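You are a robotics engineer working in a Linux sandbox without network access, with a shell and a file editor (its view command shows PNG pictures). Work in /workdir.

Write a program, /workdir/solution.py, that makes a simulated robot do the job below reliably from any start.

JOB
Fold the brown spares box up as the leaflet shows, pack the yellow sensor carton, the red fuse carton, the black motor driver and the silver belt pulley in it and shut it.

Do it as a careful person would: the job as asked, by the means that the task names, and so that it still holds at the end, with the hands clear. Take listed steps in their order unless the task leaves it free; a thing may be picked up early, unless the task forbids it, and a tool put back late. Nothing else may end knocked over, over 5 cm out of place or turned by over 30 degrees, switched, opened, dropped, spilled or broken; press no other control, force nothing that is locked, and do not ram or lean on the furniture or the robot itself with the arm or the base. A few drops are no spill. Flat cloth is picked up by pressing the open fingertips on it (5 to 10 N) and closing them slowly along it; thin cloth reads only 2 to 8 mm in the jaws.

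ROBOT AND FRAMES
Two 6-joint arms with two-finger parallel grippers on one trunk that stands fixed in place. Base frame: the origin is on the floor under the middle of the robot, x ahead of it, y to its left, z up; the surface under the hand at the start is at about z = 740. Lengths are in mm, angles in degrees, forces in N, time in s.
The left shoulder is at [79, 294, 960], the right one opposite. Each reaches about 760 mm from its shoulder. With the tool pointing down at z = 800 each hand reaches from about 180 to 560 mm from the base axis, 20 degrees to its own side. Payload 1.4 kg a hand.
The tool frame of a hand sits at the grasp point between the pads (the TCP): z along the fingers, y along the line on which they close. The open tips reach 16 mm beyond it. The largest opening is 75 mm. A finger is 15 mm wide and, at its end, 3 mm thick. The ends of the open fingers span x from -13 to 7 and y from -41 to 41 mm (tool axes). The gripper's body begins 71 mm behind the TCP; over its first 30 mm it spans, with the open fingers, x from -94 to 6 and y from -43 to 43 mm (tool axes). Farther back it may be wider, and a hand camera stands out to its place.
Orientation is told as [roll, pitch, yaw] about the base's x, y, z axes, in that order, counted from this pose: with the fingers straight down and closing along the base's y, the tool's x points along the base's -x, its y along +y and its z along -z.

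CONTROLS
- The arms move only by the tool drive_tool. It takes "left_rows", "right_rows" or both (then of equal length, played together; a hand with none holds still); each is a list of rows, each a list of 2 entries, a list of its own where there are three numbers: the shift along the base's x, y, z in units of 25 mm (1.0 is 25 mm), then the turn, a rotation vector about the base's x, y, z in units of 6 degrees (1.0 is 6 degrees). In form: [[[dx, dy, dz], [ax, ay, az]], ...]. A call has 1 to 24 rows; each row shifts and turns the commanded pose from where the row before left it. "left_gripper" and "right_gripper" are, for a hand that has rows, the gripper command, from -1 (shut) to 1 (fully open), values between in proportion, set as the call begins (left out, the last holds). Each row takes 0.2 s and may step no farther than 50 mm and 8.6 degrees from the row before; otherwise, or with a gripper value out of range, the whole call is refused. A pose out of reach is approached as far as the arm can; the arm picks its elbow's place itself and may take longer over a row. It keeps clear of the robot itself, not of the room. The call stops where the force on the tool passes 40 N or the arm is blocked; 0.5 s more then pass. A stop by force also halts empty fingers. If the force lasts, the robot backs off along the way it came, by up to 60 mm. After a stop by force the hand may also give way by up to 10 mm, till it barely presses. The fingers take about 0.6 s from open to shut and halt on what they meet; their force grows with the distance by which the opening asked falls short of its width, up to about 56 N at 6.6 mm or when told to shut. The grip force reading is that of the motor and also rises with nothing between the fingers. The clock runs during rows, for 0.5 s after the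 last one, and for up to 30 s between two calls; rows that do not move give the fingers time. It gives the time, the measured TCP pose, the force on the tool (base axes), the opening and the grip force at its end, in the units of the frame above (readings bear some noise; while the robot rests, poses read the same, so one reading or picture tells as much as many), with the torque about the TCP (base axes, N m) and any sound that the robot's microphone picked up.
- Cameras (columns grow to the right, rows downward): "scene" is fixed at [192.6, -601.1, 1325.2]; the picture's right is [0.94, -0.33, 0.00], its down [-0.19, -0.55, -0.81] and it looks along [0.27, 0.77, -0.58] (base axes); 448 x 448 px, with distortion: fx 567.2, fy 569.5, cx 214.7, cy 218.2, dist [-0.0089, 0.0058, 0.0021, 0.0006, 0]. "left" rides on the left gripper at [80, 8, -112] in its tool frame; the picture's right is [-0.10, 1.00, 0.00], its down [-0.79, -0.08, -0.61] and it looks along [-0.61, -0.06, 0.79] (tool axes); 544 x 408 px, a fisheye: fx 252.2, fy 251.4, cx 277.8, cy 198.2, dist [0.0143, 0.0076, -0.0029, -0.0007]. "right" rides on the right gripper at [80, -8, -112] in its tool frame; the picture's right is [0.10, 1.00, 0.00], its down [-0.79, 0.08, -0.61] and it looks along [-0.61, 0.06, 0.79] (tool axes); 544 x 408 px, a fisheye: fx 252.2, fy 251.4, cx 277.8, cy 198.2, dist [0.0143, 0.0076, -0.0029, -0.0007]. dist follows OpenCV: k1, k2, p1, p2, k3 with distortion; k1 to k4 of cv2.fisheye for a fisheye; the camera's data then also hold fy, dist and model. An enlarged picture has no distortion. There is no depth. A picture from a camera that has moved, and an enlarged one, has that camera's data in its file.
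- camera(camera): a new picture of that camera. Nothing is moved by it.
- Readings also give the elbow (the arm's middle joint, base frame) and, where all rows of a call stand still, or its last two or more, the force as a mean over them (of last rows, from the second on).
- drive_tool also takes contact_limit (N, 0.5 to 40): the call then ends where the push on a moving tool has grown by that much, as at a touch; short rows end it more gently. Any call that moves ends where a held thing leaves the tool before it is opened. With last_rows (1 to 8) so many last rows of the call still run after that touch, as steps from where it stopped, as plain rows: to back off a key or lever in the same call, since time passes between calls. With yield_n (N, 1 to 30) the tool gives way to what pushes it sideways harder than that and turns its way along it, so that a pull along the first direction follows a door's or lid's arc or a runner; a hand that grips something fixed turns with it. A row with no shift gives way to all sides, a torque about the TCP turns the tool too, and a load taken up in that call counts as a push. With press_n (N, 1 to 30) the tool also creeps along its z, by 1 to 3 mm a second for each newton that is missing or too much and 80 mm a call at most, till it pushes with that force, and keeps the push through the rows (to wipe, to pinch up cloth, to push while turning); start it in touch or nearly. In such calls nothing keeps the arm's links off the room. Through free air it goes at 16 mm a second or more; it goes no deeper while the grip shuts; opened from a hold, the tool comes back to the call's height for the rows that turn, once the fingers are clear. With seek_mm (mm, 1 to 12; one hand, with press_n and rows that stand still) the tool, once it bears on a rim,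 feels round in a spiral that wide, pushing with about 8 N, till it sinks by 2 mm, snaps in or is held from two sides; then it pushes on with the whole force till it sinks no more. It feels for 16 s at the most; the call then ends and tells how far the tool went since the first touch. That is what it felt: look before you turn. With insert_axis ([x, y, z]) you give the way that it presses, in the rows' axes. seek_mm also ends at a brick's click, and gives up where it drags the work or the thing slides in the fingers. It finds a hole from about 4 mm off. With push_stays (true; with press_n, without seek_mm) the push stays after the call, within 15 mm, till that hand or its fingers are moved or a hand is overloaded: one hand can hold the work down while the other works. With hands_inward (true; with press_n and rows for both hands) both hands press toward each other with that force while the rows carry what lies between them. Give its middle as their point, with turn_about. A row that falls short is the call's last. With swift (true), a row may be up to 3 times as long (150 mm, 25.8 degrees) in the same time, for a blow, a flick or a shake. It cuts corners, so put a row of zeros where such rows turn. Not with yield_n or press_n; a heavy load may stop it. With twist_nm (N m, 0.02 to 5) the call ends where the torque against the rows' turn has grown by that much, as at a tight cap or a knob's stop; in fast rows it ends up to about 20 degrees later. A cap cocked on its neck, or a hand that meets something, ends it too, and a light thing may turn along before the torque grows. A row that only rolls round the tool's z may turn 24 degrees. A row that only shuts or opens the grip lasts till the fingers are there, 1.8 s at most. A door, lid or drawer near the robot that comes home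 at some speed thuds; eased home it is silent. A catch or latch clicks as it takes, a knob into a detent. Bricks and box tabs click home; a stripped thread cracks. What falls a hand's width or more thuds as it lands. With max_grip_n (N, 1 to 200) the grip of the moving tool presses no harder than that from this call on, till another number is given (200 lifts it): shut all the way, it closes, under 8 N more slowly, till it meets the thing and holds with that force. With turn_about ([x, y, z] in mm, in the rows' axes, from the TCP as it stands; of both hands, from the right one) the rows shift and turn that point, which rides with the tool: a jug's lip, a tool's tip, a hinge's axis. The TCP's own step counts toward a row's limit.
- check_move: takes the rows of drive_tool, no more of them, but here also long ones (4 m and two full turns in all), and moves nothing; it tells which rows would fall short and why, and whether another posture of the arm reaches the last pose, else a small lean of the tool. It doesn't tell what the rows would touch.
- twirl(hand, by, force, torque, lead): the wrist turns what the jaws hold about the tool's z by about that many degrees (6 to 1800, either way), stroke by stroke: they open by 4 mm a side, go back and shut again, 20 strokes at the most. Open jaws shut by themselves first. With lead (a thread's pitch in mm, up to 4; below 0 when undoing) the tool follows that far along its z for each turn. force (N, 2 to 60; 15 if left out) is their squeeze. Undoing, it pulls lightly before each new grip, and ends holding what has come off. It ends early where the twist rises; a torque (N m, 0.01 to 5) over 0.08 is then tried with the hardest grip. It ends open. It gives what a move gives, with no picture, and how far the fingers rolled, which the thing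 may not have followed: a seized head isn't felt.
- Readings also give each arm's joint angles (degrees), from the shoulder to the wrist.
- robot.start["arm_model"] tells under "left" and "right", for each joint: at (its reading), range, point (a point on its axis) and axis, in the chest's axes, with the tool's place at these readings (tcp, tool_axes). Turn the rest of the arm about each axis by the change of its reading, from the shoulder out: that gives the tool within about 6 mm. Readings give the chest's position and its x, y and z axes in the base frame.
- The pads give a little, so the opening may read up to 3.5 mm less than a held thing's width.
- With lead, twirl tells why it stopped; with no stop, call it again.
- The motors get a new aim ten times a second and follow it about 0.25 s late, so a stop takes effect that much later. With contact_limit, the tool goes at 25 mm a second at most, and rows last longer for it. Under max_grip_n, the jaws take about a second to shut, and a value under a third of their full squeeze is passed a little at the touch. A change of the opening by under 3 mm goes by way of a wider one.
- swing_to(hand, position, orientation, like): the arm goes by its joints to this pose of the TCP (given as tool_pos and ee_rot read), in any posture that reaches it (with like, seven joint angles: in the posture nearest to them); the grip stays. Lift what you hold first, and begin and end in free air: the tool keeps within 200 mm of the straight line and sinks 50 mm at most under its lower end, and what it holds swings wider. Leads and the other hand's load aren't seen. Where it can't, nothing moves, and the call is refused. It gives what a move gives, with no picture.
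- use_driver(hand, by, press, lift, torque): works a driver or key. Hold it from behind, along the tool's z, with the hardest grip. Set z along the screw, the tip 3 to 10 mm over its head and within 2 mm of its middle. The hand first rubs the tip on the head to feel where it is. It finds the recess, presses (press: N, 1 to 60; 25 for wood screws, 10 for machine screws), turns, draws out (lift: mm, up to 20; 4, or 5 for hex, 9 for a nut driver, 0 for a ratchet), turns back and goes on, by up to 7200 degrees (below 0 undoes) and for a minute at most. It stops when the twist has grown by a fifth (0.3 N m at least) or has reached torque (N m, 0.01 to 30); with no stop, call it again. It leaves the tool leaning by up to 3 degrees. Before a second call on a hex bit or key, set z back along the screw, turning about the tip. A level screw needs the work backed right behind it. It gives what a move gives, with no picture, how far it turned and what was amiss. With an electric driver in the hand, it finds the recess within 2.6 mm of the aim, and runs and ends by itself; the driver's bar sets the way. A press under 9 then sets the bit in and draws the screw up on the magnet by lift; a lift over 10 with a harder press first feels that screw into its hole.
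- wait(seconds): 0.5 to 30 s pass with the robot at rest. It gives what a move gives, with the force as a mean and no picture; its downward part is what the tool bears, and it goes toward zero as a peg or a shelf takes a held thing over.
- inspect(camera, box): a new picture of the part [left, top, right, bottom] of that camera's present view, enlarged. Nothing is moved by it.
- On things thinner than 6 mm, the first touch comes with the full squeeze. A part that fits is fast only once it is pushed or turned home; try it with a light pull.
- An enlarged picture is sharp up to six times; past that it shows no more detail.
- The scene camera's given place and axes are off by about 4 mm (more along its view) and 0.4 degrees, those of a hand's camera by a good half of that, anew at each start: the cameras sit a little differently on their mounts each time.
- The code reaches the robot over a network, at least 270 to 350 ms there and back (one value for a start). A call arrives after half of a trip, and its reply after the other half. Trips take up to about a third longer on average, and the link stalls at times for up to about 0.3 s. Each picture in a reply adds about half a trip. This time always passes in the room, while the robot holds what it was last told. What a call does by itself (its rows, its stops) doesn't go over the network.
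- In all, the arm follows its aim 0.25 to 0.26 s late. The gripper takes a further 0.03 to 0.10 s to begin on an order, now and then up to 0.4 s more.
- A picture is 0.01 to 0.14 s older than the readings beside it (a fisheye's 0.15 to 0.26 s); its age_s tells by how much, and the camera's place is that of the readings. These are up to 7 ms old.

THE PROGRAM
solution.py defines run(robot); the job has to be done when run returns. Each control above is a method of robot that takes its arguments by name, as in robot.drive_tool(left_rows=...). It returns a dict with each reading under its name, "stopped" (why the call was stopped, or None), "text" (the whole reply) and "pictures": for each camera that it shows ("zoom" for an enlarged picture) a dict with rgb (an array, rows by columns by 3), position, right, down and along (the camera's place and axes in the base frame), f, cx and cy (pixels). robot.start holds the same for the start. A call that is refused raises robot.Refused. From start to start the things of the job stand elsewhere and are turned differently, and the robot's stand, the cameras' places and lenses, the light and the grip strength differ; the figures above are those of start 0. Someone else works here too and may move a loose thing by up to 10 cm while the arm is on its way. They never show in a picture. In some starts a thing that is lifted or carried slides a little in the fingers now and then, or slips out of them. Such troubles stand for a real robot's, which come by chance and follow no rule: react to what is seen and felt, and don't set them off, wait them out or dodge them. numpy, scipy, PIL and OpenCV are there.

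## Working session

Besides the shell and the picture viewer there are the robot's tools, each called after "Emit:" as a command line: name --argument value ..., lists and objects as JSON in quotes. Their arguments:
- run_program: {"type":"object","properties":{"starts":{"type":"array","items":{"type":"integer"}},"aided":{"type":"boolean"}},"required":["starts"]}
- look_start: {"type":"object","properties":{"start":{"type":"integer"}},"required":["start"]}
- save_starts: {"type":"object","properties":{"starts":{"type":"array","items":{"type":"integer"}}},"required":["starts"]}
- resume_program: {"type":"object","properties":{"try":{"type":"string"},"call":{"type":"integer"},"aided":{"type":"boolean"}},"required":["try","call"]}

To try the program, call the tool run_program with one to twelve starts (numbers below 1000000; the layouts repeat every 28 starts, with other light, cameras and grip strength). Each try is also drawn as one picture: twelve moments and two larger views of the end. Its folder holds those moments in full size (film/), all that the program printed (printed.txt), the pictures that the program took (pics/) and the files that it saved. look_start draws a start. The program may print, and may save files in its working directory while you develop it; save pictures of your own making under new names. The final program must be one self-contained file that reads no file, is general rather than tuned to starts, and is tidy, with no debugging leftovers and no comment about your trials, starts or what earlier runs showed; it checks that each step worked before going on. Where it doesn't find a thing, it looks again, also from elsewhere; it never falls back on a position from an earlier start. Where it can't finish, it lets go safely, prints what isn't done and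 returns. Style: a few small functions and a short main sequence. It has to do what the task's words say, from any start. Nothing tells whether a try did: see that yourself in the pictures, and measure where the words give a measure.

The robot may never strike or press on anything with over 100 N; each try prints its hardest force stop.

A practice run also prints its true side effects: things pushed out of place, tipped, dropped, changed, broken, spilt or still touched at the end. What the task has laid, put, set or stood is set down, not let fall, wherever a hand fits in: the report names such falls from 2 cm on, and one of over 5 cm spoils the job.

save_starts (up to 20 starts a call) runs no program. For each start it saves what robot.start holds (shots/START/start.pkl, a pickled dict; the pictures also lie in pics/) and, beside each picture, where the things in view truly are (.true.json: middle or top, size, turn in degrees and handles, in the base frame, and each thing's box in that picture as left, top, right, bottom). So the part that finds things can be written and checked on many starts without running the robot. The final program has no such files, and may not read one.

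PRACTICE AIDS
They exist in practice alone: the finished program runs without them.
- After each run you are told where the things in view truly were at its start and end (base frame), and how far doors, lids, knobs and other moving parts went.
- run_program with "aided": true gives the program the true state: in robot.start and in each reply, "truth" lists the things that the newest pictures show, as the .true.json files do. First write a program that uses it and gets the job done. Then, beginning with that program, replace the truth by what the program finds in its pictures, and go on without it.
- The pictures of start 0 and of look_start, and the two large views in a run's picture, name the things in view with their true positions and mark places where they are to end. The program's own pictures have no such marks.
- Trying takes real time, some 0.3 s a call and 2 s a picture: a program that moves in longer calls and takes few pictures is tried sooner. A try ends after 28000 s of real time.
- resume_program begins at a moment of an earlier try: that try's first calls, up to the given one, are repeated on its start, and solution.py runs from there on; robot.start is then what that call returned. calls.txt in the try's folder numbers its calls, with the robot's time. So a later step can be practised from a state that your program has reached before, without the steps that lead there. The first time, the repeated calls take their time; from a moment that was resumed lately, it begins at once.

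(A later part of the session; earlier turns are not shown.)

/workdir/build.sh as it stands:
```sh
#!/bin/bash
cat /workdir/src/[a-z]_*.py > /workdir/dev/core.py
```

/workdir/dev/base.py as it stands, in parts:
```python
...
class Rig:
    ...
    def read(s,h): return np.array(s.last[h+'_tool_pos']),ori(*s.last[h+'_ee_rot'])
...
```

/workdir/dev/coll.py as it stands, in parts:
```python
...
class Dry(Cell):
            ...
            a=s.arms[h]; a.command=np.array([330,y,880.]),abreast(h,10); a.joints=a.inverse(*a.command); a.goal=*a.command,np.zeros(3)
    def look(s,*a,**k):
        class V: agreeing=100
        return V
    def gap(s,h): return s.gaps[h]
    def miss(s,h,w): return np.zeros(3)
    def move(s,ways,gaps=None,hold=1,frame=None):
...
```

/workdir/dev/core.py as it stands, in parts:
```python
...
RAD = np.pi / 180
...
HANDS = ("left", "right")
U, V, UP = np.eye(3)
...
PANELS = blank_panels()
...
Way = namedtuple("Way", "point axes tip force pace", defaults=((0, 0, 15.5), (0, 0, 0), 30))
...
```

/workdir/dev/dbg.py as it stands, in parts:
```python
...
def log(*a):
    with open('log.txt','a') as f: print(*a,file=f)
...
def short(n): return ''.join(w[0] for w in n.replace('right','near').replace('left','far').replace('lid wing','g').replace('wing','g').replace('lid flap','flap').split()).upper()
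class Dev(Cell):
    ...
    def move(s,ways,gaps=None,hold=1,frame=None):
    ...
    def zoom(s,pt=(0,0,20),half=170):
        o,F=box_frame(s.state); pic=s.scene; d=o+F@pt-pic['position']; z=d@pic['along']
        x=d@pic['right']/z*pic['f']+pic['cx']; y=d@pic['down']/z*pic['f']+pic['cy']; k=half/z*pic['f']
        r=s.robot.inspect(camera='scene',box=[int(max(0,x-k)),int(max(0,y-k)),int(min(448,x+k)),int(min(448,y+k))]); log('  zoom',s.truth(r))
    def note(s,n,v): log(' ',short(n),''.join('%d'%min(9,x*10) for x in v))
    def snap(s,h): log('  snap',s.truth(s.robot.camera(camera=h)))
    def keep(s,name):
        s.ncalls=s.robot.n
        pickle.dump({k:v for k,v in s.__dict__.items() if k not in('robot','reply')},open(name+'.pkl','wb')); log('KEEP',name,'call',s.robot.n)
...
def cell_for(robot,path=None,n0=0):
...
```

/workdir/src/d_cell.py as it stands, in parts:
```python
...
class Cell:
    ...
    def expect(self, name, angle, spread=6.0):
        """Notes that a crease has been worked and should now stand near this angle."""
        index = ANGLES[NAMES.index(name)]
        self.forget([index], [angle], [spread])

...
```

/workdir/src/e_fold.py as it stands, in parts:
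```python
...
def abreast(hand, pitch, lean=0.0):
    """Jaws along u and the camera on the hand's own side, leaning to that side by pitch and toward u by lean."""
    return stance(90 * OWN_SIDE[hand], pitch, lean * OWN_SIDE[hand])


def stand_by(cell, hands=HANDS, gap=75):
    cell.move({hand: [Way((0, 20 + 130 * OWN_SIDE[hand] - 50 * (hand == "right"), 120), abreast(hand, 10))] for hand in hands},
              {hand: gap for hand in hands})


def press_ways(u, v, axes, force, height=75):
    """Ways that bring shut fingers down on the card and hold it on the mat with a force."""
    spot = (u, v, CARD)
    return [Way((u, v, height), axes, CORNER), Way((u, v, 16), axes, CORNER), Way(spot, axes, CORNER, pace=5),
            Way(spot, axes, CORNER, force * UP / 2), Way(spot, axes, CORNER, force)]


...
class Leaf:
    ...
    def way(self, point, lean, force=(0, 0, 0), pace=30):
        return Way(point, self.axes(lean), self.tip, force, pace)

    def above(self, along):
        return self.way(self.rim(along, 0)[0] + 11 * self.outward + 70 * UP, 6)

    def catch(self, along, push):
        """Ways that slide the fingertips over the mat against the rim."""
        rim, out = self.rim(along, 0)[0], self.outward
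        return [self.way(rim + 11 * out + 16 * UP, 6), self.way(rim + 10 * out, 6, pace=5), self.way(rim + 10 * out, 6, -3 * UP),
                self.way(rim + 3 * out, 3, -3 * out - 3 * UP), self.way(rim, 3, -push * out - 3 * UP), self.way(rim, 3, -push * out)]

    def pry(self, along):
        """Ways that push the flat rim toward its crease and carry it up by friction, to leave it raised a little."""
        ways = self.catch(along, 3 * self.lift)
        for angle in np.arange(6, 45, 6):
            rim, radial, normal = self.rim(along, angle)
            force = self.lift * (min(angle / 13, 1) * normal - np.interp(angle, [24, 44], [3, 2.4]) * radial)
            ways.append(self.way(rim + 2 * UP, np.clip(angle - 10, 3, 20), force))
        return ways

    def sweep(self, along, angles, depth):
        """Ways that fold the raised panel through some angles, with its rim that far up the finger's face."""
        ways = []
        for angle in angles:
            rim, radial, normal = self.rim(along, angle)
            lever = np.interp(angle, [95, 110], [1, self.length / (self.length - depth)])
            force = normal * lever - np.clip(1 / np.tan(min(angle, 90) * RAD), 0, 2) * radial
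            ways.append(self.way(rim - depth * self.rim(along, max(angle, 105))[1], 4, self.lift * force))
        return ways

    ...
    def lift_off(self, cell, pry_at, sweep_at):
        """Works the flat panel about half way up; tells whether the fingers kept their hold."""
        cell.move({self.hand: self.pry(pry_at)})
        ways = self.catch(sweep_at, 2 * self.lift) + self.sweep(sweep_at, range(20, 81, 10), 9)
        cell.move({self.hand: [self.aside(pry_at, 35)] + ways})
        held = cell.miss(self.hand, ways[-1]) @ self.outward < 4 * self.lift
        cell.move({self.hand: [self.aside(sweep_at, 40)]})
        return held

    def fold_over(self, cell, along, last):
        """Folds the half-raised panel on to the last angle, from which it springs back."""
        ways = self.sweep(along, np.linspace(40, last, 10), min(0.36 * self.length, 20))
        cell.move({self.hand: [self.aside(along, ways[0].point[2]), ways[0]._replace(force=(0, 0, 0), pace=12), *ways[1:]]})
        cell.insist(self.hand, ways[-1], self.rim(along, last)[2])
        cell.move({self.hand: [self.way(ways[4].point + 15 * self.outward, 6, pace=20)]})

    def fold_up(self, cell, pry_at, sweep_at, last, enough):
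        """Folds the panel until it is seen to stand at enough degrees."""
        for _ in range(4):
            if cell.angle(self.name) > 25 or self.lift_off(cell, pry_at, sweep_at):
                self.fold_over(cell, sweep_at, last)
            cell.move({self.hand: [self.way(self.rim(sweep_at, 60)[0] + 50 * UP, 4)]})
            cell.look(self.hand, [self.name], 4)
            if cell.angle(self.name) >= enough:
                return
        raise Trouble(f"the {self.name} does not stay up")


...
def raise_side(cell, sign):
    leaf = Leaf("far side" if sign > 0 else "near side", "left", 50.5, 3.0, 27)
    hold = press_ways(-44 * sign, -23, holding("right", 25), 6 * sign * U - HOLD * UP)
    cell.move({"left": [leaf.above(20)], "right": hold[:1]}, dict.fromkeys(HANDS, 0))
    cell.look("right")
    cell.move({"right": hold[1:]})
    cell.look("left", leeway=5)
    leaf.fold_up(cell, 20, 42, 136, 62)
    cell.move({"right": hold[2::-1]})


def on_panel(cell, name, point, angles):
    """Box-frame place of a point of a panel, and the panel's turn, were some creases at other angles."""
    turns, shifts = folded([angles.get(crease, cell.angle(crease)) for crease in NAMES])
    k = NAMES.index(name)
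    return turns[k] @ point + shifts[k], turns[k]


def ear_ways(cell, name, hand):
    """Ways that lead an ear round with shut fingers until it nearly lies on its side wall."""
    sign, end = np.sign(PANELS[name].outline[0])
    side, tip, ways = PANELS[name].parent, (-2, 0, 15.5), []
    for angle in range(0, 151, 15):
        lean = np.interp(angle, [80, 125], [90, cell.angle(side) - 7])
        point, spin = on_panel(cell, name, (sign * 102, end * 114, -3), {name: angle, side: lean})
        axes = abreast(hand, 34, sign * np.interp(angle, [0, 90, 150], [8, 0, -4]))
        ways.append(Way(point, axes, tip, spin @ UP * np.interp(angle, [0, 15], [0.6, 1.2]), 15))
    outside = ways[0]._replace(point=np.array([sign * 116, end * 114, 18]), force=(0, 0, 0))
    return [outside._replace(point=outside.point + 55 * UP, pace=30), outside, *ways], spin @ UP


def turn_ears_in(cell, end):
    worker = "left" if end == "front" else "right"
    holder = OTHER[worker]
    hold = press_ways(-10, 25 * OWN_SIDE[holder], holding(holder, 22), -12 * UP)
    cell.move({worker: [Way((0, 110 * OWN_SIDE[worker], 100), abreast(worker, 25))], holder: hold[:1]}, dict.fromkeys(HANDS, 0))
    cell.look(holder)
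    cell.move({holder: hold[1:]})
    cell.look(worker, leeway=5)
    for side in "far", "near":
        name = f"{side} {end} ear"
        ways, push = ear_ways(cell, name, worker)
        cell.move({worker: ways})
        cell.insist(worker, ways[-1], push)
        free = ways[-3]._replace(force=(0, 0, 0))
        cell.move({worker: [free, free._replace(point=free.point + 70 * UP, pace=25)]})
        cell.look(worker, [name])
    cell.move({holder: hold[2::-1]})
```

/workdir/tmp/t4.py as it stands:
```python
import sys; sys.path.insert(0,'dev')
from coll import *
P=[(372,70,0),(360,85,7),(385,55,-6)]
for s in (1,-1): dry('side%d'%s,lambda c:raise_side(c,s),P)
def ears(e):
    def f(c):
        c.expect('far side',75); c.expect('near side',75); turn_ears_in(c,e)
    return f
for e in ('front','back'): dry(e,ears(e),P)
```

View /workdir/tmp/a.png

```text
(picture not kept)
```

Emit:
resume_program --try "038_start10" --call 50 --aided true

```text
start 10: the program ran to its end; ended at 146 s after 35 calls; force stops 0; side effects: spares box is still touched; picture: runs/039_start10/film.png
truly, at the start (base frame, mm): brown spares box middle [367.0, 24.0, 741.0], turned 157.0 degrees; yellow sensor carton middle [565.0, 170.0, 750.0], turned 21.0 degrees; brown spares box inside top [367.0, 22.0, 743.0], turned 157.0 degrees; red fuse carton middle [617.0, 71.0, 750.0], turned 158.0 degrees; black motor driver middle [631.0, -19.0, 749.0], turned -92.0 degrees; silver belt pulley middle [624.0, -140.0, 750.0], turned -59.0 degrees; yellow plug middle [303.0, -431.0, 746.0], turned -90.0 degrees; yellow plug middle [303.0, -471.0, 746.0], turned -90.0 degrees; yellow plug middle [303.0, -391.0, 746.0], turned -90.0 degrees; yellow plug middle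 [303.0, -511.0, 746.0], turned -90.0 degrees; brown spares box right front ear middle [307.0, 161.0, 741.0], turned to -0.0 degrees (shut 90.0, open 0.0); brown spares box right side middle [267.0, 67.0, 741.0], turned to -0.0 degrees (shut 90.0, open 0.0); yellow lead middle [460.0, -432.0, 743.0]; yellow lead middle [460.0, -472.0, 743.0]; brown spares box front wall middle [408.0, 118.0, 741.0], turned to -0.0 degrees (shut 90.0, open 0.0); brown spares box wall top middle [419.0, 144.0, 741.0], turned to -0.0 degrees (shut 90.0, open 0.0)
truly, at the end (base frame, mm): brown spares box middle [408.0, 67.0, 741.0], turned -179.0 degrees; yellow sensor carton middle [582.0, 172.0, 750.0], turned 14.0 degrees; brown spares box inside top [408.0, 65.0, 743.0], turned -179.0 degrees; red fuse carton middle [617.0, 71.0, 750.0], turned 158.0 degrees; black motor driver middle [631.0, -19.0, 749.0], turned -92.0 degrees; silver belt pulley middle [624.0, -140.0, 750.0], turned -59.0 degrees; brown spares box back wall middle [411.0, -36.0, 741.0], turned to 0.1 degrees (shut 90.0, open 0.0); brown spares box right front ear middle [329.0, 144.0, 779.0], turned to 78.8 degrees (shut 90.0, open 0.0); brown spares box right side middle [308.0, 64.0, 761.0], turned to 50.4 degrees (shut 90.0, open 0.0); brown spares box right back ear middle [311.0, -38.0, 761.0], turned to 0.1 degrees (shut 90.0, open 0.0); brown spares box left side middle [502.0, 69.0, 765.0], turned to 68.9 degrees (shut 90.0, open 0.0); brown spares box left back ear middle [504.0, -33.0, 765.0], turned to -0.9 degrees (shut 90.0, open 0.0); brown spares box front wall middle [406.0, 169.0, 742.0], turned to 0.4 degrees (shut 90.0, open 0.0); brown spares box wall top middle [405.0, 198.0, 742.0], turned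 to -0.0 degrees (shut 90.0, open 0.0); brown spares box inner wall middle [405.0, 226.0, 742.0], turned to 0.0 degrees (shut 90.0, open 0.0); brown spares box lid middle [413.0, -133.0, 742.0], turned to -0.1 degrees (shut 90.0, open 0.0)
truly, parts that move: brown spares box right front ear turns from 90 (shut) to 0 (open) degrees: -0 at the start, -0 to 144.8 on the way, 78.8 at the end; brown spares box right side turns from 90 (shut) to 0 (open) degrees: -0 at the start, -0 to 123.8 on the way, 50.4 at the end; brown spares box front wall turns from 90 (shut) to 0 (open) degrees: -0 at the start, -0 to 0.5 on the way, 0.4 at the end; brown spares box wall top turns from 90 (shut) to 0 (open) degrees: -0 at the start, -0 to -0 on the way, -0 at the end; brown spares box inner wall turns from 90 (shut) to 0 (open) degrees: 0 at the start, 0 to 0 on the way, 0 at the end; brown spares box lid turns from 90 (shut) to 0 (open) degrees: -0 at the start, -0.2 to -0 on the way, -0.1 at the end; brown spares box back wall turns from 90 (shut) to 0 (open) degrees: 0 at the start, 0 to 0.2 on the way, 0.1 at the end; brown spares box right lid wing turns from 90 (shut) to 0 (open) degrees: 0 at the start, 0 to 0 on the way, 0 at the end
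```

```bash
cd /workdir && ./lg | sed 's/| snap//g'
```

```text
/workdir/runs/039_start10
t114 l(0,110,100)e(3,1,2) r(-10,-25,75)e(-2,3,-5) NS=63| L1 r 194 (401,66,2) NS=65|t117 r(-10,-25,3)e(-5,0,-3)| L2 l 184 (401,69,2)|t120 l(-116,114,73)e(-3,1,-2)|t122 l(-116,114,18)e(-4,2,-1)|t124 l(-88,114,20)e(0,1,2) NFE=12 NS=80|t126 l(-78,114,20)e(0,-1,1) NFE=23 NS=86|t127 l(-67,111,20)e(1,-1,2) NFE=38 NS=88|t129 l(-58,105,20)e(1,-2,1) NFE=50 NS=91|t131 l(-51,97,20)e(1,-3,2) NFE=66|t132 l(-46,88,20)e(1,-3,2) NFE=81 NS=88|t134 l(-46,78,24)e(-1,-3,1) NFE=94 NS=82|t136 l(-51,67,31)e(-5,-1,-1) NFE=107 NS=74|t138 l(-59,57,35)e(-1,-2,-1) NFE=119 NS=59|t139 l(-66,48,34)e(-3,-1,-1) NFE=132 NS=54|t141 l(-73,40,30)e(-5,0,0) NFE=145 NS=50|t144 l(-59,57,35)e(-5,1,-1) NFE=118|t146 l(-59,57,105)e(0,0,0) NFE=79|
```

```bash
cd /workdir && python3 - <<'E'
s=open('src/e_fold.py').read()
a=s.index('def ear_ways'); b=s.index('def turn_ears_in')
s=s[:a]+'''def turn_ear_in(cell, name, hand):
    """Leads an ear round with one finger, then pinches it against its side wall so that it stays in."""
    sign, end = np.sign(PANELS[name].outline[0])
    side, axes, wide = PANELS[name].parent, abreast(hand, 32), 64
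    inner = np.array([-2, -sign * axes[0, 1] * (wide / 2 + 1), 15.5])
    ways = []
    for angle in range(0, 121, 15):
        point, spin = on_panel(cell, name, (sign * 110, end * 114, -2), {name: angle, side: np.interp(angle, [75, 120], [92, 80])})
        ways.append(Way(point, axes, inner, spin @ UP * np.interp(angle, [0, 15], [0.6, 1.2]), 15))
    outside = Way(np.array([sign * 121, end * 114, 27]), axes, inner, pace=15)
    cell.move({hand: [outside._replace(point=outside.point + 50 * UP, pace=30), outside, *ways]}, {hand: wide})
    pinch = Way((sign * 82, end * 40, 24), axes, (-2, 0, 15.5), pace=8)
    cell.move({hand: [pinch]}, {hand: 15}, hold=4)
    back = [way._replace(force=(0, 0, 0)) for way in ways[:3:-1]]
    cell.move({hand: [*back, back[-1]._replace(point=back[-1].point + 70 * UP, pace=25)]}, {hand: wide})


'''+s[b:]
a=s.index('        ways, push = ear_ways'); b=s.index('        cell.look(worker, [name])')
s=s[:a]+'        turn_ear_in(cell, name, worker)\n'+s[b:]
s=s.replace("cell.look(worker, [name])","cell.expect(PANELS[name].parent, cell.angle(PANELS[name].parent), 5)\n        cell.look(worker, [name])")
s=s.replace("holder: hold[:1]}, dict.fromkeys(HANDS, 0))\n    cell.look(holder)","holder: hold[:1]}, {holder: 0})\n    cell.look(holder)")
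s=s.replace("leaf.fold_up(cell, 20, 42, 136, 62)","leaf.fold_up(cell, 20, 42, 142, 66)")
open('src/e_fold.py','w').write(s)
E
./build.sh; sed -i 's/    def miss(s,h,w)/    def note(s,*a): pass\n    def miss(s,h,w)/; s/    def look(s,\*a,\*\*k):/    def look(s,h,creases=(),leeway=0):\n        for n in creases: s.expect(n,72)/' dev/coll.py; python3 tmp/t4.py; cat > solution.py <<'E'
import sys; sys.path.insert(0,'/workdir/dev')
from dbg import *
def run(robot):
    c=cell_for(robot,'037/flat')
    for s in (1,-1): raise_side(c,s)
    c.keep('sides')
    turn_ears_in(c,'front'); c.snap('scene'); c.keep('fears')
    turn_ears_in(c,'back'); stand_by(c); c.look('left'); c.zoom(); c.keep('ears')
E
```

```text
side1                   32@2(7,19)  46@1 37 |  33@2(16,19)  42@1 40 |  28@2(7,19)  53@1 32
side-1                  16@2(6,13)  28@2 27 |  16@2(6,13)  10@2 22 |  16@2(6,13)  45@2 32
front                   47@6(7,13)  17@5 16 |  47@6(7,13) -15@5  8 |  47@3(7,19)  44@5 23
back                    47@6(13,7)  18@5 29 |  47@6(13,7)  24@5 27 |  47@6(13,7)  13@5 28
```

Emit:
resume_program --try "037_start10" --call 26 --aided true

```text
start 10: the program crashed; ended at 130 s after 33 calls; force stops 0; side effects: spares box is still touched; picture: runs/040_start10/film.png
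truly, at the start (base frame, mm): brown spares box middle [367.0, 24.0, 741.0], turned 157.0 degrees; yellow sensor carton middle [565.0, 170.0, 750.0], turned 21.0 degrees; brown spares box inside top [367.0, 22.0, 743.0], turned 157.0 degrees; red fuse carton middle [617.0, 71.0, 750.0], turned 158.0 degrees; black motor driver middle [631.0, -19.0, 749.0], turned -92.0 degrees; silver belt pulley middle [624.0, -140.0, 750.0], turned -59.0 degrees; yellow plug middle [303.0, -431.0, 746.0], turned -90.0 degrees; yellow plug middle [303.0, -471.0, 746.0], turned -90.0 degrees; yellow plug middle [303.0, -391.0, 746.0], turned -90.0 degrees; yellow plug middle [303.0, -511.0, 746.0], turned -90.0 degrees; brown spares box right front ear middle [307.0, 161.0, 741.0], turned to -0.0 degrees (shut 90.0, open 0.0); brown spares box right side middle [267.0, 67.0, 741.0], turned to -0.0 degrees (shut 90.0, open 0.0); yellow lead middle [460.0, -432.0, 743.0]; yellow lead middle [460.0, -472.0, 743.0]; brown spares box front wall middle [408.0, 118.0, 741.0], turned to -0.0 degrees (shut 90.0, open 0.0); brown spares box wall top middle [419.0, 144.0, 741.0], turned to -0.0 degrees (shut 90.0, open 0.0)
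truly, at the end (base frame, mm): brown spares box middle [409.0, 67.0, 741.0], turned -178.0 degrees; yellow sensor carton middle [582.0, 172.0, 750.0], turned 14.0 degrees; brown spares box inside top [409.0, 65.0, 743.0], turned -178.0 degrees; red fuse carton middle [617.0, 71.0, 750.0], turned 158.0 degrees; black motor driver middle [631.0, -19.0, 749.0], turned -92.0 degrees; silver belt pulley middle [624.0, -140.0, 750.0], turned -59.0 degrees; brown spares box left side middle [502.0, 70.0, 765.0], turned to 69.3 degrees (shut 90.0, open 0.0); brown spares box left back ear middle [506.0, -32.0, 765.0], turned to -1.1 degrees (shut 90.0, open 0.0); brown spares box back wall middle [413.0, -35.0, 741.0], turned to 0.1 degrees (shut 90.0, open 0.0); brown spares box right side middle [300.0, 63.0, 746.0], turned to 10.5 degrees (shut 90.0, open 0.0); brown spares box right front ear middle [297.0, 166.0, 746.0], turned to 0.2 degrees (shut 90.0, open 0.0); brown spares box left front ear middle [500.0, 172.0, 765.0], turned to -1.1 degrees (shut 90.0, open 0.0); brown spares box front wall middle [406.0, 169.0, 742.0], turned to 0.4 degrees (shut 90.0, open 0.0); brown spares box right back ear middle [304.0, -38.0, 746.0], turned to 0.1 degrees (shut 90.0, open 0.0); brown spares box lid middle [416.0, -132.0, 742.0], turned to -0.1 degrees (shut 90.0, open 0.0); brown spares box wall top middle [405.0, 198.0, 742.0], turned to -0.0 degrees (shut 90.0, open 0.0)
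truly, parts that move: brown spares box right front ear turns from 90 (shut) to 0 (open) degrees: -0 at the start, -0 to 0.3 on the way, 0.2 at the end; brown spares box right side turns from 90 (shut) to 0 (open) degrees: -0 at the start, -0 to 10.5 on the way, 10.5 at the end; brown spares box front wall turns from 90 (shut) to 0 (open) degrees: -0 at the start, -0 to 0.6 on the way, 0.4 at the end; brown spares box wall top turns from 90 (shut) to 0 (open) degrees: -0 at the start, -0 to -0 on the way, -0 at the end; brown spares box inner wall turns from 90 (shut) to 0 (open) degrees: 0 at the start, 0 to 0 on the way, 0 at the end; brown spares box lid turns from 90 (shut) to 0 (open) degrees: -0 at the start, -0.2 to -0 on the way, -0.1 at the end; brown spares box back wall turns from 90 (shut) to 0 (open) degrees: 0 at the start, 0 to 0.2 on the way, 0.1 at the end; brown spares box right lid wing turns from 90 (shut) to 0 (open) degrees: 0 at the start, 0 to 0 on the way, 0 at the end
Traceback (most recent call last):
  File "solution.py", line 5, in run
    for s in (1,-1): raise_side(c,s)
                     ~~~~~~~~~~^^^^^
  File "/workdir/dev/core.py", line 743, in raise_side
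    leaf.fold_up(cell, 20, 42, 142, 66)
    ~~~~~~~~~~~~^^^^^^^^^^^^^^^^^^^^^^^
  File "/workdir/dev/core.py", line 728, in fold_up
    raise Trouble(f"the {self.name} does not stay up")
core.Trouble: the near side does not stay up
```

```bash
cd /workdir && ./lg | sed 's/| [A-Z]* [0-9]\{15,\}//g'
```

```text
/workdir/runs/040_start10
t54 l(146,20,70)e(0,1,4) r(-44,-23,75)e(-2,-1,-4)| L1 r 234 (402,61,1)|t58 r(-44,-23,3)e(-6,-1,0)| L2 l 136 (400,59,1)|t64 l(123,20,36)e(0,10,-10) (404,66,741,3,0) FS=31|t70 l(97,42,42)e(3,1,-5) FS=68|t71 l(144,42,40)e(1,1,7) FS=32|t75 l(59,42,23)e(-4,0,1) FS=135|t77 l(109,42,34)e(3,0,6) FS=70|t78 l(111,42,94)e(0,-1,-2)| L3 l 111 (403,63,4) FS=74|t82 r(-44,-23,75)e(3,3,0) (406,66,741,3,0)|t85 l(-146,20,70)e(-2,0,-1) r(44,-23,75)e(3,0,3)| L4 r 146 (401,63,4)|t89 r(44,-23,3)e(-2,2,-1)| L5 l 161 (397,65,4)|t95 l(-123,20,36)e(63,-13,4) (410,67,741,2,0) NS=8|t100 l(-97,42,42)e(26,-8,8) NS=10|t102 l(-144,42,40)e(5,0,0)|t104 l(-111,42,94)e(2,1,0)| L6 l 115 (398,68,3) NS=36|t109 l(-59,42,23)e(23,1,1)|t110 l(-109,42,34)e(6,-3,1)|t112 l(-111,42,94)e(2,-1,0)| L7 l 114 (398,68,2) NS=31|t117 l(-59,42,23)e(25,1,0)|t119 l(-109,42,34)e(6,-1,1)|t120 l(-111,42,94)e(1,0,2)| L8 l 118 (398,67,2)|t126 l(-59,42,23)e(25,0,1)|t127 l(-109,42,34)e(4,-2,1)|t129 l(-111,42,94)e(0,0,2)| L9 l 120 (399,66,2) NS=24|
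```

```bash
cd /workdir && python3 - <<'E'
s=open('src/e_fold.py').read()
s=s.replace("ways = self.catch(along, 3 * self.lift)","ways = self.catch(along, 3.3 * self.lift)").replace("np.interp(angle, [24, 44], [3, 2.4])","np.interp(angle, [30, 44], [3.3, 2.8])").replace("np.clip(angle - 10, 3, 20)","np.clip(angle - 22, 2, 14)")
s=s.replace("self.way(rim, 3, -push * out - 3 * UP), self.way(rim, 3, -push * out)]","self.way(rim, 2, -push * out - 3 * UP), self.way(rim, 2, -push * out)]")
s=s.replace("def sweep(self, along, angles, depth):","def sweep(self, along, angles, depth, grip):").replace("force = normal * lever - np.clip(1 / np.tan(min(angle, 90) * RAD), 0, 2) * radial","force = normal * lever - grip * np.interp(angle, [35, 55, 90], [3, 1.5, 0]) * radial").replace("max(angle, 105))[1], 4, self.lift","max(angle, 105))[1], np.interp(angle, [30, 90], [0, 4]), self.lift")
s=s.replace("self.catch(sweep_at, 2 * self.lift) + self.sweep(sweep_at, range(20, 81, 10), 9)","self.catch(sweep_at, 2.8 * self.lift) + self.sweep(sweep_at, range(20, 81, 10), 9, 1)").replace("min(0.36 * self.length, 20))","min(0.36 * self.length, 20), 0.4)")
s=s.replace("if cell.angle(self.name) > 25 or","if cell.angle(self.name) > 50 or")
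s=s.replace("leaf.fold_up(cell, 20, 42, 142, 66)","leaf.fold_up(cell, 26, 40, 142, 66)").replace("leaf.above(20)","leaf.above(26)").replace("press_ways(-44 * sign, -23,","press_ways(-46 * sign, -24,")
open('src/e_fold.py','w').write(s)
s=open('dev/dbg.py').read()
s=s.replace("log(' ',short(n),''.join('%d'%min(9,x*10) for x in v))","pass")
open('dev/dbg.py','w').write(s)
E
./build.sh;  python3 tmp/t4.py | head -2
```

```text
side1                   37@3(7,19)  44@1 31 |  37@2(7,19)  40@1 39 |  36@2(7,21)  51@1 21
side-1                  30@2(6,13)  28@2 26 |  30@2(6,13)   9@3 22 |  30@2(6,13)  45@2 32
```

Emit:
resume_program --try "037_start10" --call 26 --aided true

```text
start 10: the program crashed; ended at 150 s after 42 calls; force stops 0; side effects: spares box is still touched; spares box left back ear is still touched; picture: runs/041_start10/film.png
truly, at the start (base frame, mm): brown spares box middle [367.0, 24.0, 741.0], turned 157.0 degrees; yellow sensor carton middle [565.0, 170.0, 750.0], turned 21.0 degrees; brown spares box inside top [367.0, 22.0, 743.0], turned 157.0 degrees; red fuse carton middle [617.0, 71.0, 750.0], turned 158.0 degrees; black motor driver middle [631.0, -19.0, 749.0], turned -92.0 degrees; silver belt pulley middle [624.0, -140.0, 750.0], turned -59.0 degrees; yellow plug middle [303.0, -431.0, 746.0], turned -90.0 degrees; yellow plug middle [303.0, -471.0, 746.0], turned -90.0 degrees; yellow plug middle [303.0, -391.0, 746.0], turned -90.0 degrees; yellow plug middle [303.0, -511.0, 746.0], turned -90.0 degrees; brown spares box right front ear middle [307.0, 161.0, 741.0], turned to -0.0 degrees (shut 90.0, open 0.0); brown spares box right side middle [267.0, 67.0, 741.0], turned to -0.0 degrees (shut 90.0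, open 0.0); yellow lead middle [460.0, -432.0, 743.0]; yellow lead middle [460.0, -472.0, 743.0]; brown spares box front wall middle [408.0, 118.0, 741.0], turned to -0.0 degrees (shut 90.0, open 0.0); brown spares box wall top middle [419.0, 144.0, 741.0], turned to -0.0 degrees (shut 90.0, open 0.0)
truly, at the end (base frame, mm): brown spares box middle [427.0, 81.0, 741.0], turned 174.0 degrees; yellow sensor carton middle [582.0, 172.0, 750.0], turned 14.0 degrees; brown spares box inside top [427.0, 79.0, 743.0], turned 174.0 degrees; red fuse carton middle [617.0, 71.0, 750.0], turned 158.0 degrees; black motor driver middle [631.0, -19.0, 749.0], turned -92.0 degrees; silver belt pulley middle [624.0, -140.0, 750.0], turned -59.0 degrees; brown spares box left side middle [521.0, 71.0, 765.0], turned to 66.5 degrees (shut 90.0, open 0.0); brown spares box left back ear middle [510.0, -30.0, 765.0], turned to -0.2 degrees (shut 90.0, open 0.0); brown spares box back wall middle [416.0, -21.0, 742.0], turned to 0.2 degrees (shut 90.0, open 0.0); brown spares box right side middle [319.0, 92.0, 747.0], turned to 12.9 degrees (shut 90.0, open 0.0); brown spares box right front ear middle [330.0, 194.0, 747.0], turned to 0.3 degrees (shut 90.0, open 0.0); brown spares box left front ear middle [532.0, 173.0, 765.0], turned to -0.1 degrees (shut 90.0, open 0.0); brown spares box front wall middle [438.0, 182.0, 742.0], turned to 1.0 degrees (shut 90.0, open 0.0); brown spares box right back ear middle [308.0, -9.0, 747.0], turned to 0.1 degrees (shut 90.0, open 0.0); brown spares box wall top middle [441.0, 211.0, 742.0], turned to -0.0 degrees (shut 90.0, open 0.0); brown spares box lid middle [406.0, -117.0, 742.0], turned to -0.1 degrees (shut 90.0, open 0.0)
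truly, parts that move: brown spares box right front ear turns from 90 (shut) to 0 (open) degrees: -0 at the start, -0 to 0.3 on the way, 0.3 at the end; brown spares box right side turns from 90 (shut) to 0 (open) degrees: -0 at the start, -0 to 64.7 on the way, 12.9 at the end; brown spares box front wall turns from 90 (shut) to 0 (open) degrees: -0 at the start, -0 to 1 on the way, 1 at the end; brown spares box wall top turns from 90 (shut) to 0 (open) degrees: -0 at the start, -0 to -0 on the way, -0 at the end; brown spares box inner wall turns from 90 (shut) to 0 (open) degrees: 0 at the start, 0 to 0 on the way, 0 at the end; brown spares box lid turns from 90 (shut) to 0 (open) degrees: -0 at the start, -0.2 to -0 on the way, -0.1 at the end; brown spares box back wall turns from 90 (shut) to 0 (open) degrees: 0 at the start, 0 to 0.2 on the way, 0.2 at the end; brown spares box right lid wing turns from 90 (shut) to 0 (open) degrees: 0 at the start, 0 to 0 on the way, 0 at the end
Traceback (most recent call last):
  File "solution.py", line 5, in run
    for s in (1,-1): raise_side(c,s)
                     ~~~~~~~~~~^^^^^
  File "/workdir/dev/core.py", line 743, in raise_side
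    leaf.fold_up(cell, 26, 40, 142, 66)
    ~~~~~~~~~~~~^^^^^^^^^^^^^^^^^^^^^^^
  File "/workdir/dev/core.py", line 728, in fold_up
    raise Trouble(f"the {self.name} does not stay up")
core.Trouble: the near side does not stay up
```

```bash
cd /workdir && ./lg
```

```text
/workdir/runs/041_start10
t54 l(146,26,70)e(0,1,5) r(-46,-24,75)e(-3,-2,-4)| L1 r 234 (402,61,1)|t58 r(-46,-24,3)e(-8,-2,-1)| L2 l 137 (400,59,1)|t64 l(123,26,36)e(-1,16,-13) (401,67,741,5,0) FS=27|t71 l(97,40,42)e(5,0,-5) FS=62|t72 l(144,40,40)e(0,2,4) FS=28|t76 l(59,40,23)e(-5,-1,1) FS=132|t78 l(109,40,34)e(1,-1,6) FS=68|t80 l(111,40,94)e(0,1,-2)| L3 l 161 (408,74,6) FS=80|t83 r(-46,-24,75)e(0,1,-1) (408,73,742,5,0)|t86 l(-146,26,70)e(-2,2,1) r(46,-24,75)e(1,-1,3)| L4 r 98 (407,71,5)|t90 r(46,-24,3)e(-3,5,0)| L5 l 165 (400,70,6)|t96 l(-123,26,36)e(71,-11,11) (414,75,741,3,0)|t103 l(-97,40,42)e(29,-5,6)|t105 l(-144,40,40)e(4,-2,1)|t106 l(-111,40,94)e(1,-1,1)| L6 l 83 (400,72,4) NS=41|t112 l(-123,26,36)e(11,12,-6) (417,76,741,1,0) NS=43|t120 l(-97,40,42)e(1,2,-3) NS=65|t121 l(-144,40,40)e(3,-1,0) NS=31|t125 l(-59,40,23)e(-57,5,-4) (420,78,741,-2,0) NS=28|t126 l(-52,40,13)e(-65,10,-4) (423,79,741,-3,0) NS=17|t128 l(-45,40,4)e(-69,18,-7) (427,81,741,-5,0) NS=2|t129 l(-37,40,-6)e(-76,19,2)|t131 l(-109,40,34)e(-2,0,-2) NS=13|t132 l(-111,40,94)e(0,-3,-1)| L7 l 53 (397,70,1) NS=64|t138 l(-59,40,23)e(25,1,0)|t139 l(-109,40,34)e(5,-3,-1)|t141 l(-111,40,94)e(0,0,-2)| L8 l 74 (397,73,-1)|t146 l(-59,40,23)e(24,1,-1)|t148 l(-109,40,34)e(5,-2,-2)|t149 l(-111,40,94)e(0,-1,1)| L9 l 77 (400,75,-2) NS=58|
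```

```bash
cd /workdir; ls; ls src dev tmp | head -100; wc -l src/* dev/dbg.py; cat solution.py
```

```text
build.sh
dev
lg
mont.py
pics
runs
shots
solution.py
src
start0
tmp
dev:
__pycache__
base.py
coll.py
core.py
dbg.py
kin.py
rig.py
spheres.pkl
vis.py

src:
a_geometry.py
b_camera.py
c_arm.py
d_cell.py
e_fold.py

tmp:
a.png
body.pkl
c.py
col.py
err.pkl
err.py
err2.py
err3.py
f04.png
f06.png
f08.png
f09.png
f10.png
f11.png
f12.png
f13.png
f14.png
f15.png
f16.png
f17.png
f18.png
f19.png
f20.png
f21.png
f22.png
f23.png
f24.png
f25.png
f26.png
f27.png
f28.png
f29.png
f30.png
f31.png
f32.png
f33.png
f34.png
f35.png
f36.png
f37.png
f38.png
f39.png
f40.png
f41.png
f42.png
f43.png
f44.png
f45.png
f46.png
f47.png
f48.png
f49.png
f50.png
f51.png
fing.py
fing2.py
fitcoll.py
fr.py
fr2.py
lag.py
lay.py
m_left.png
m_right.png
m_scene.png
ortho.npy
ortho.py
piv.py
t1.py
t2.py
t3.py
t4.py
t5.py
top.py
  123 src/a_geometry.py
  113 src/b_camera.py
  125 src/c_arm.py
  230 src/d_cell.py
  193 src/e_fold.py
   65 dev/dbg.py
  849 total
import sys; sys.path.insert(0,'/workdir/dev')
from dbg import *
def run(robot):
    c=cell_for(robot,'037/flat')
    for s in (1,-1): raise_side(c,s)
    c.keep('sides')
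    turn_ears_in(c,'front'); c.snap('scene'); c.keep('fears')
    turn_ears_in(c,'back'); stand_by(c); c.look('left'); c.zoom(); c.keep('ears')
```

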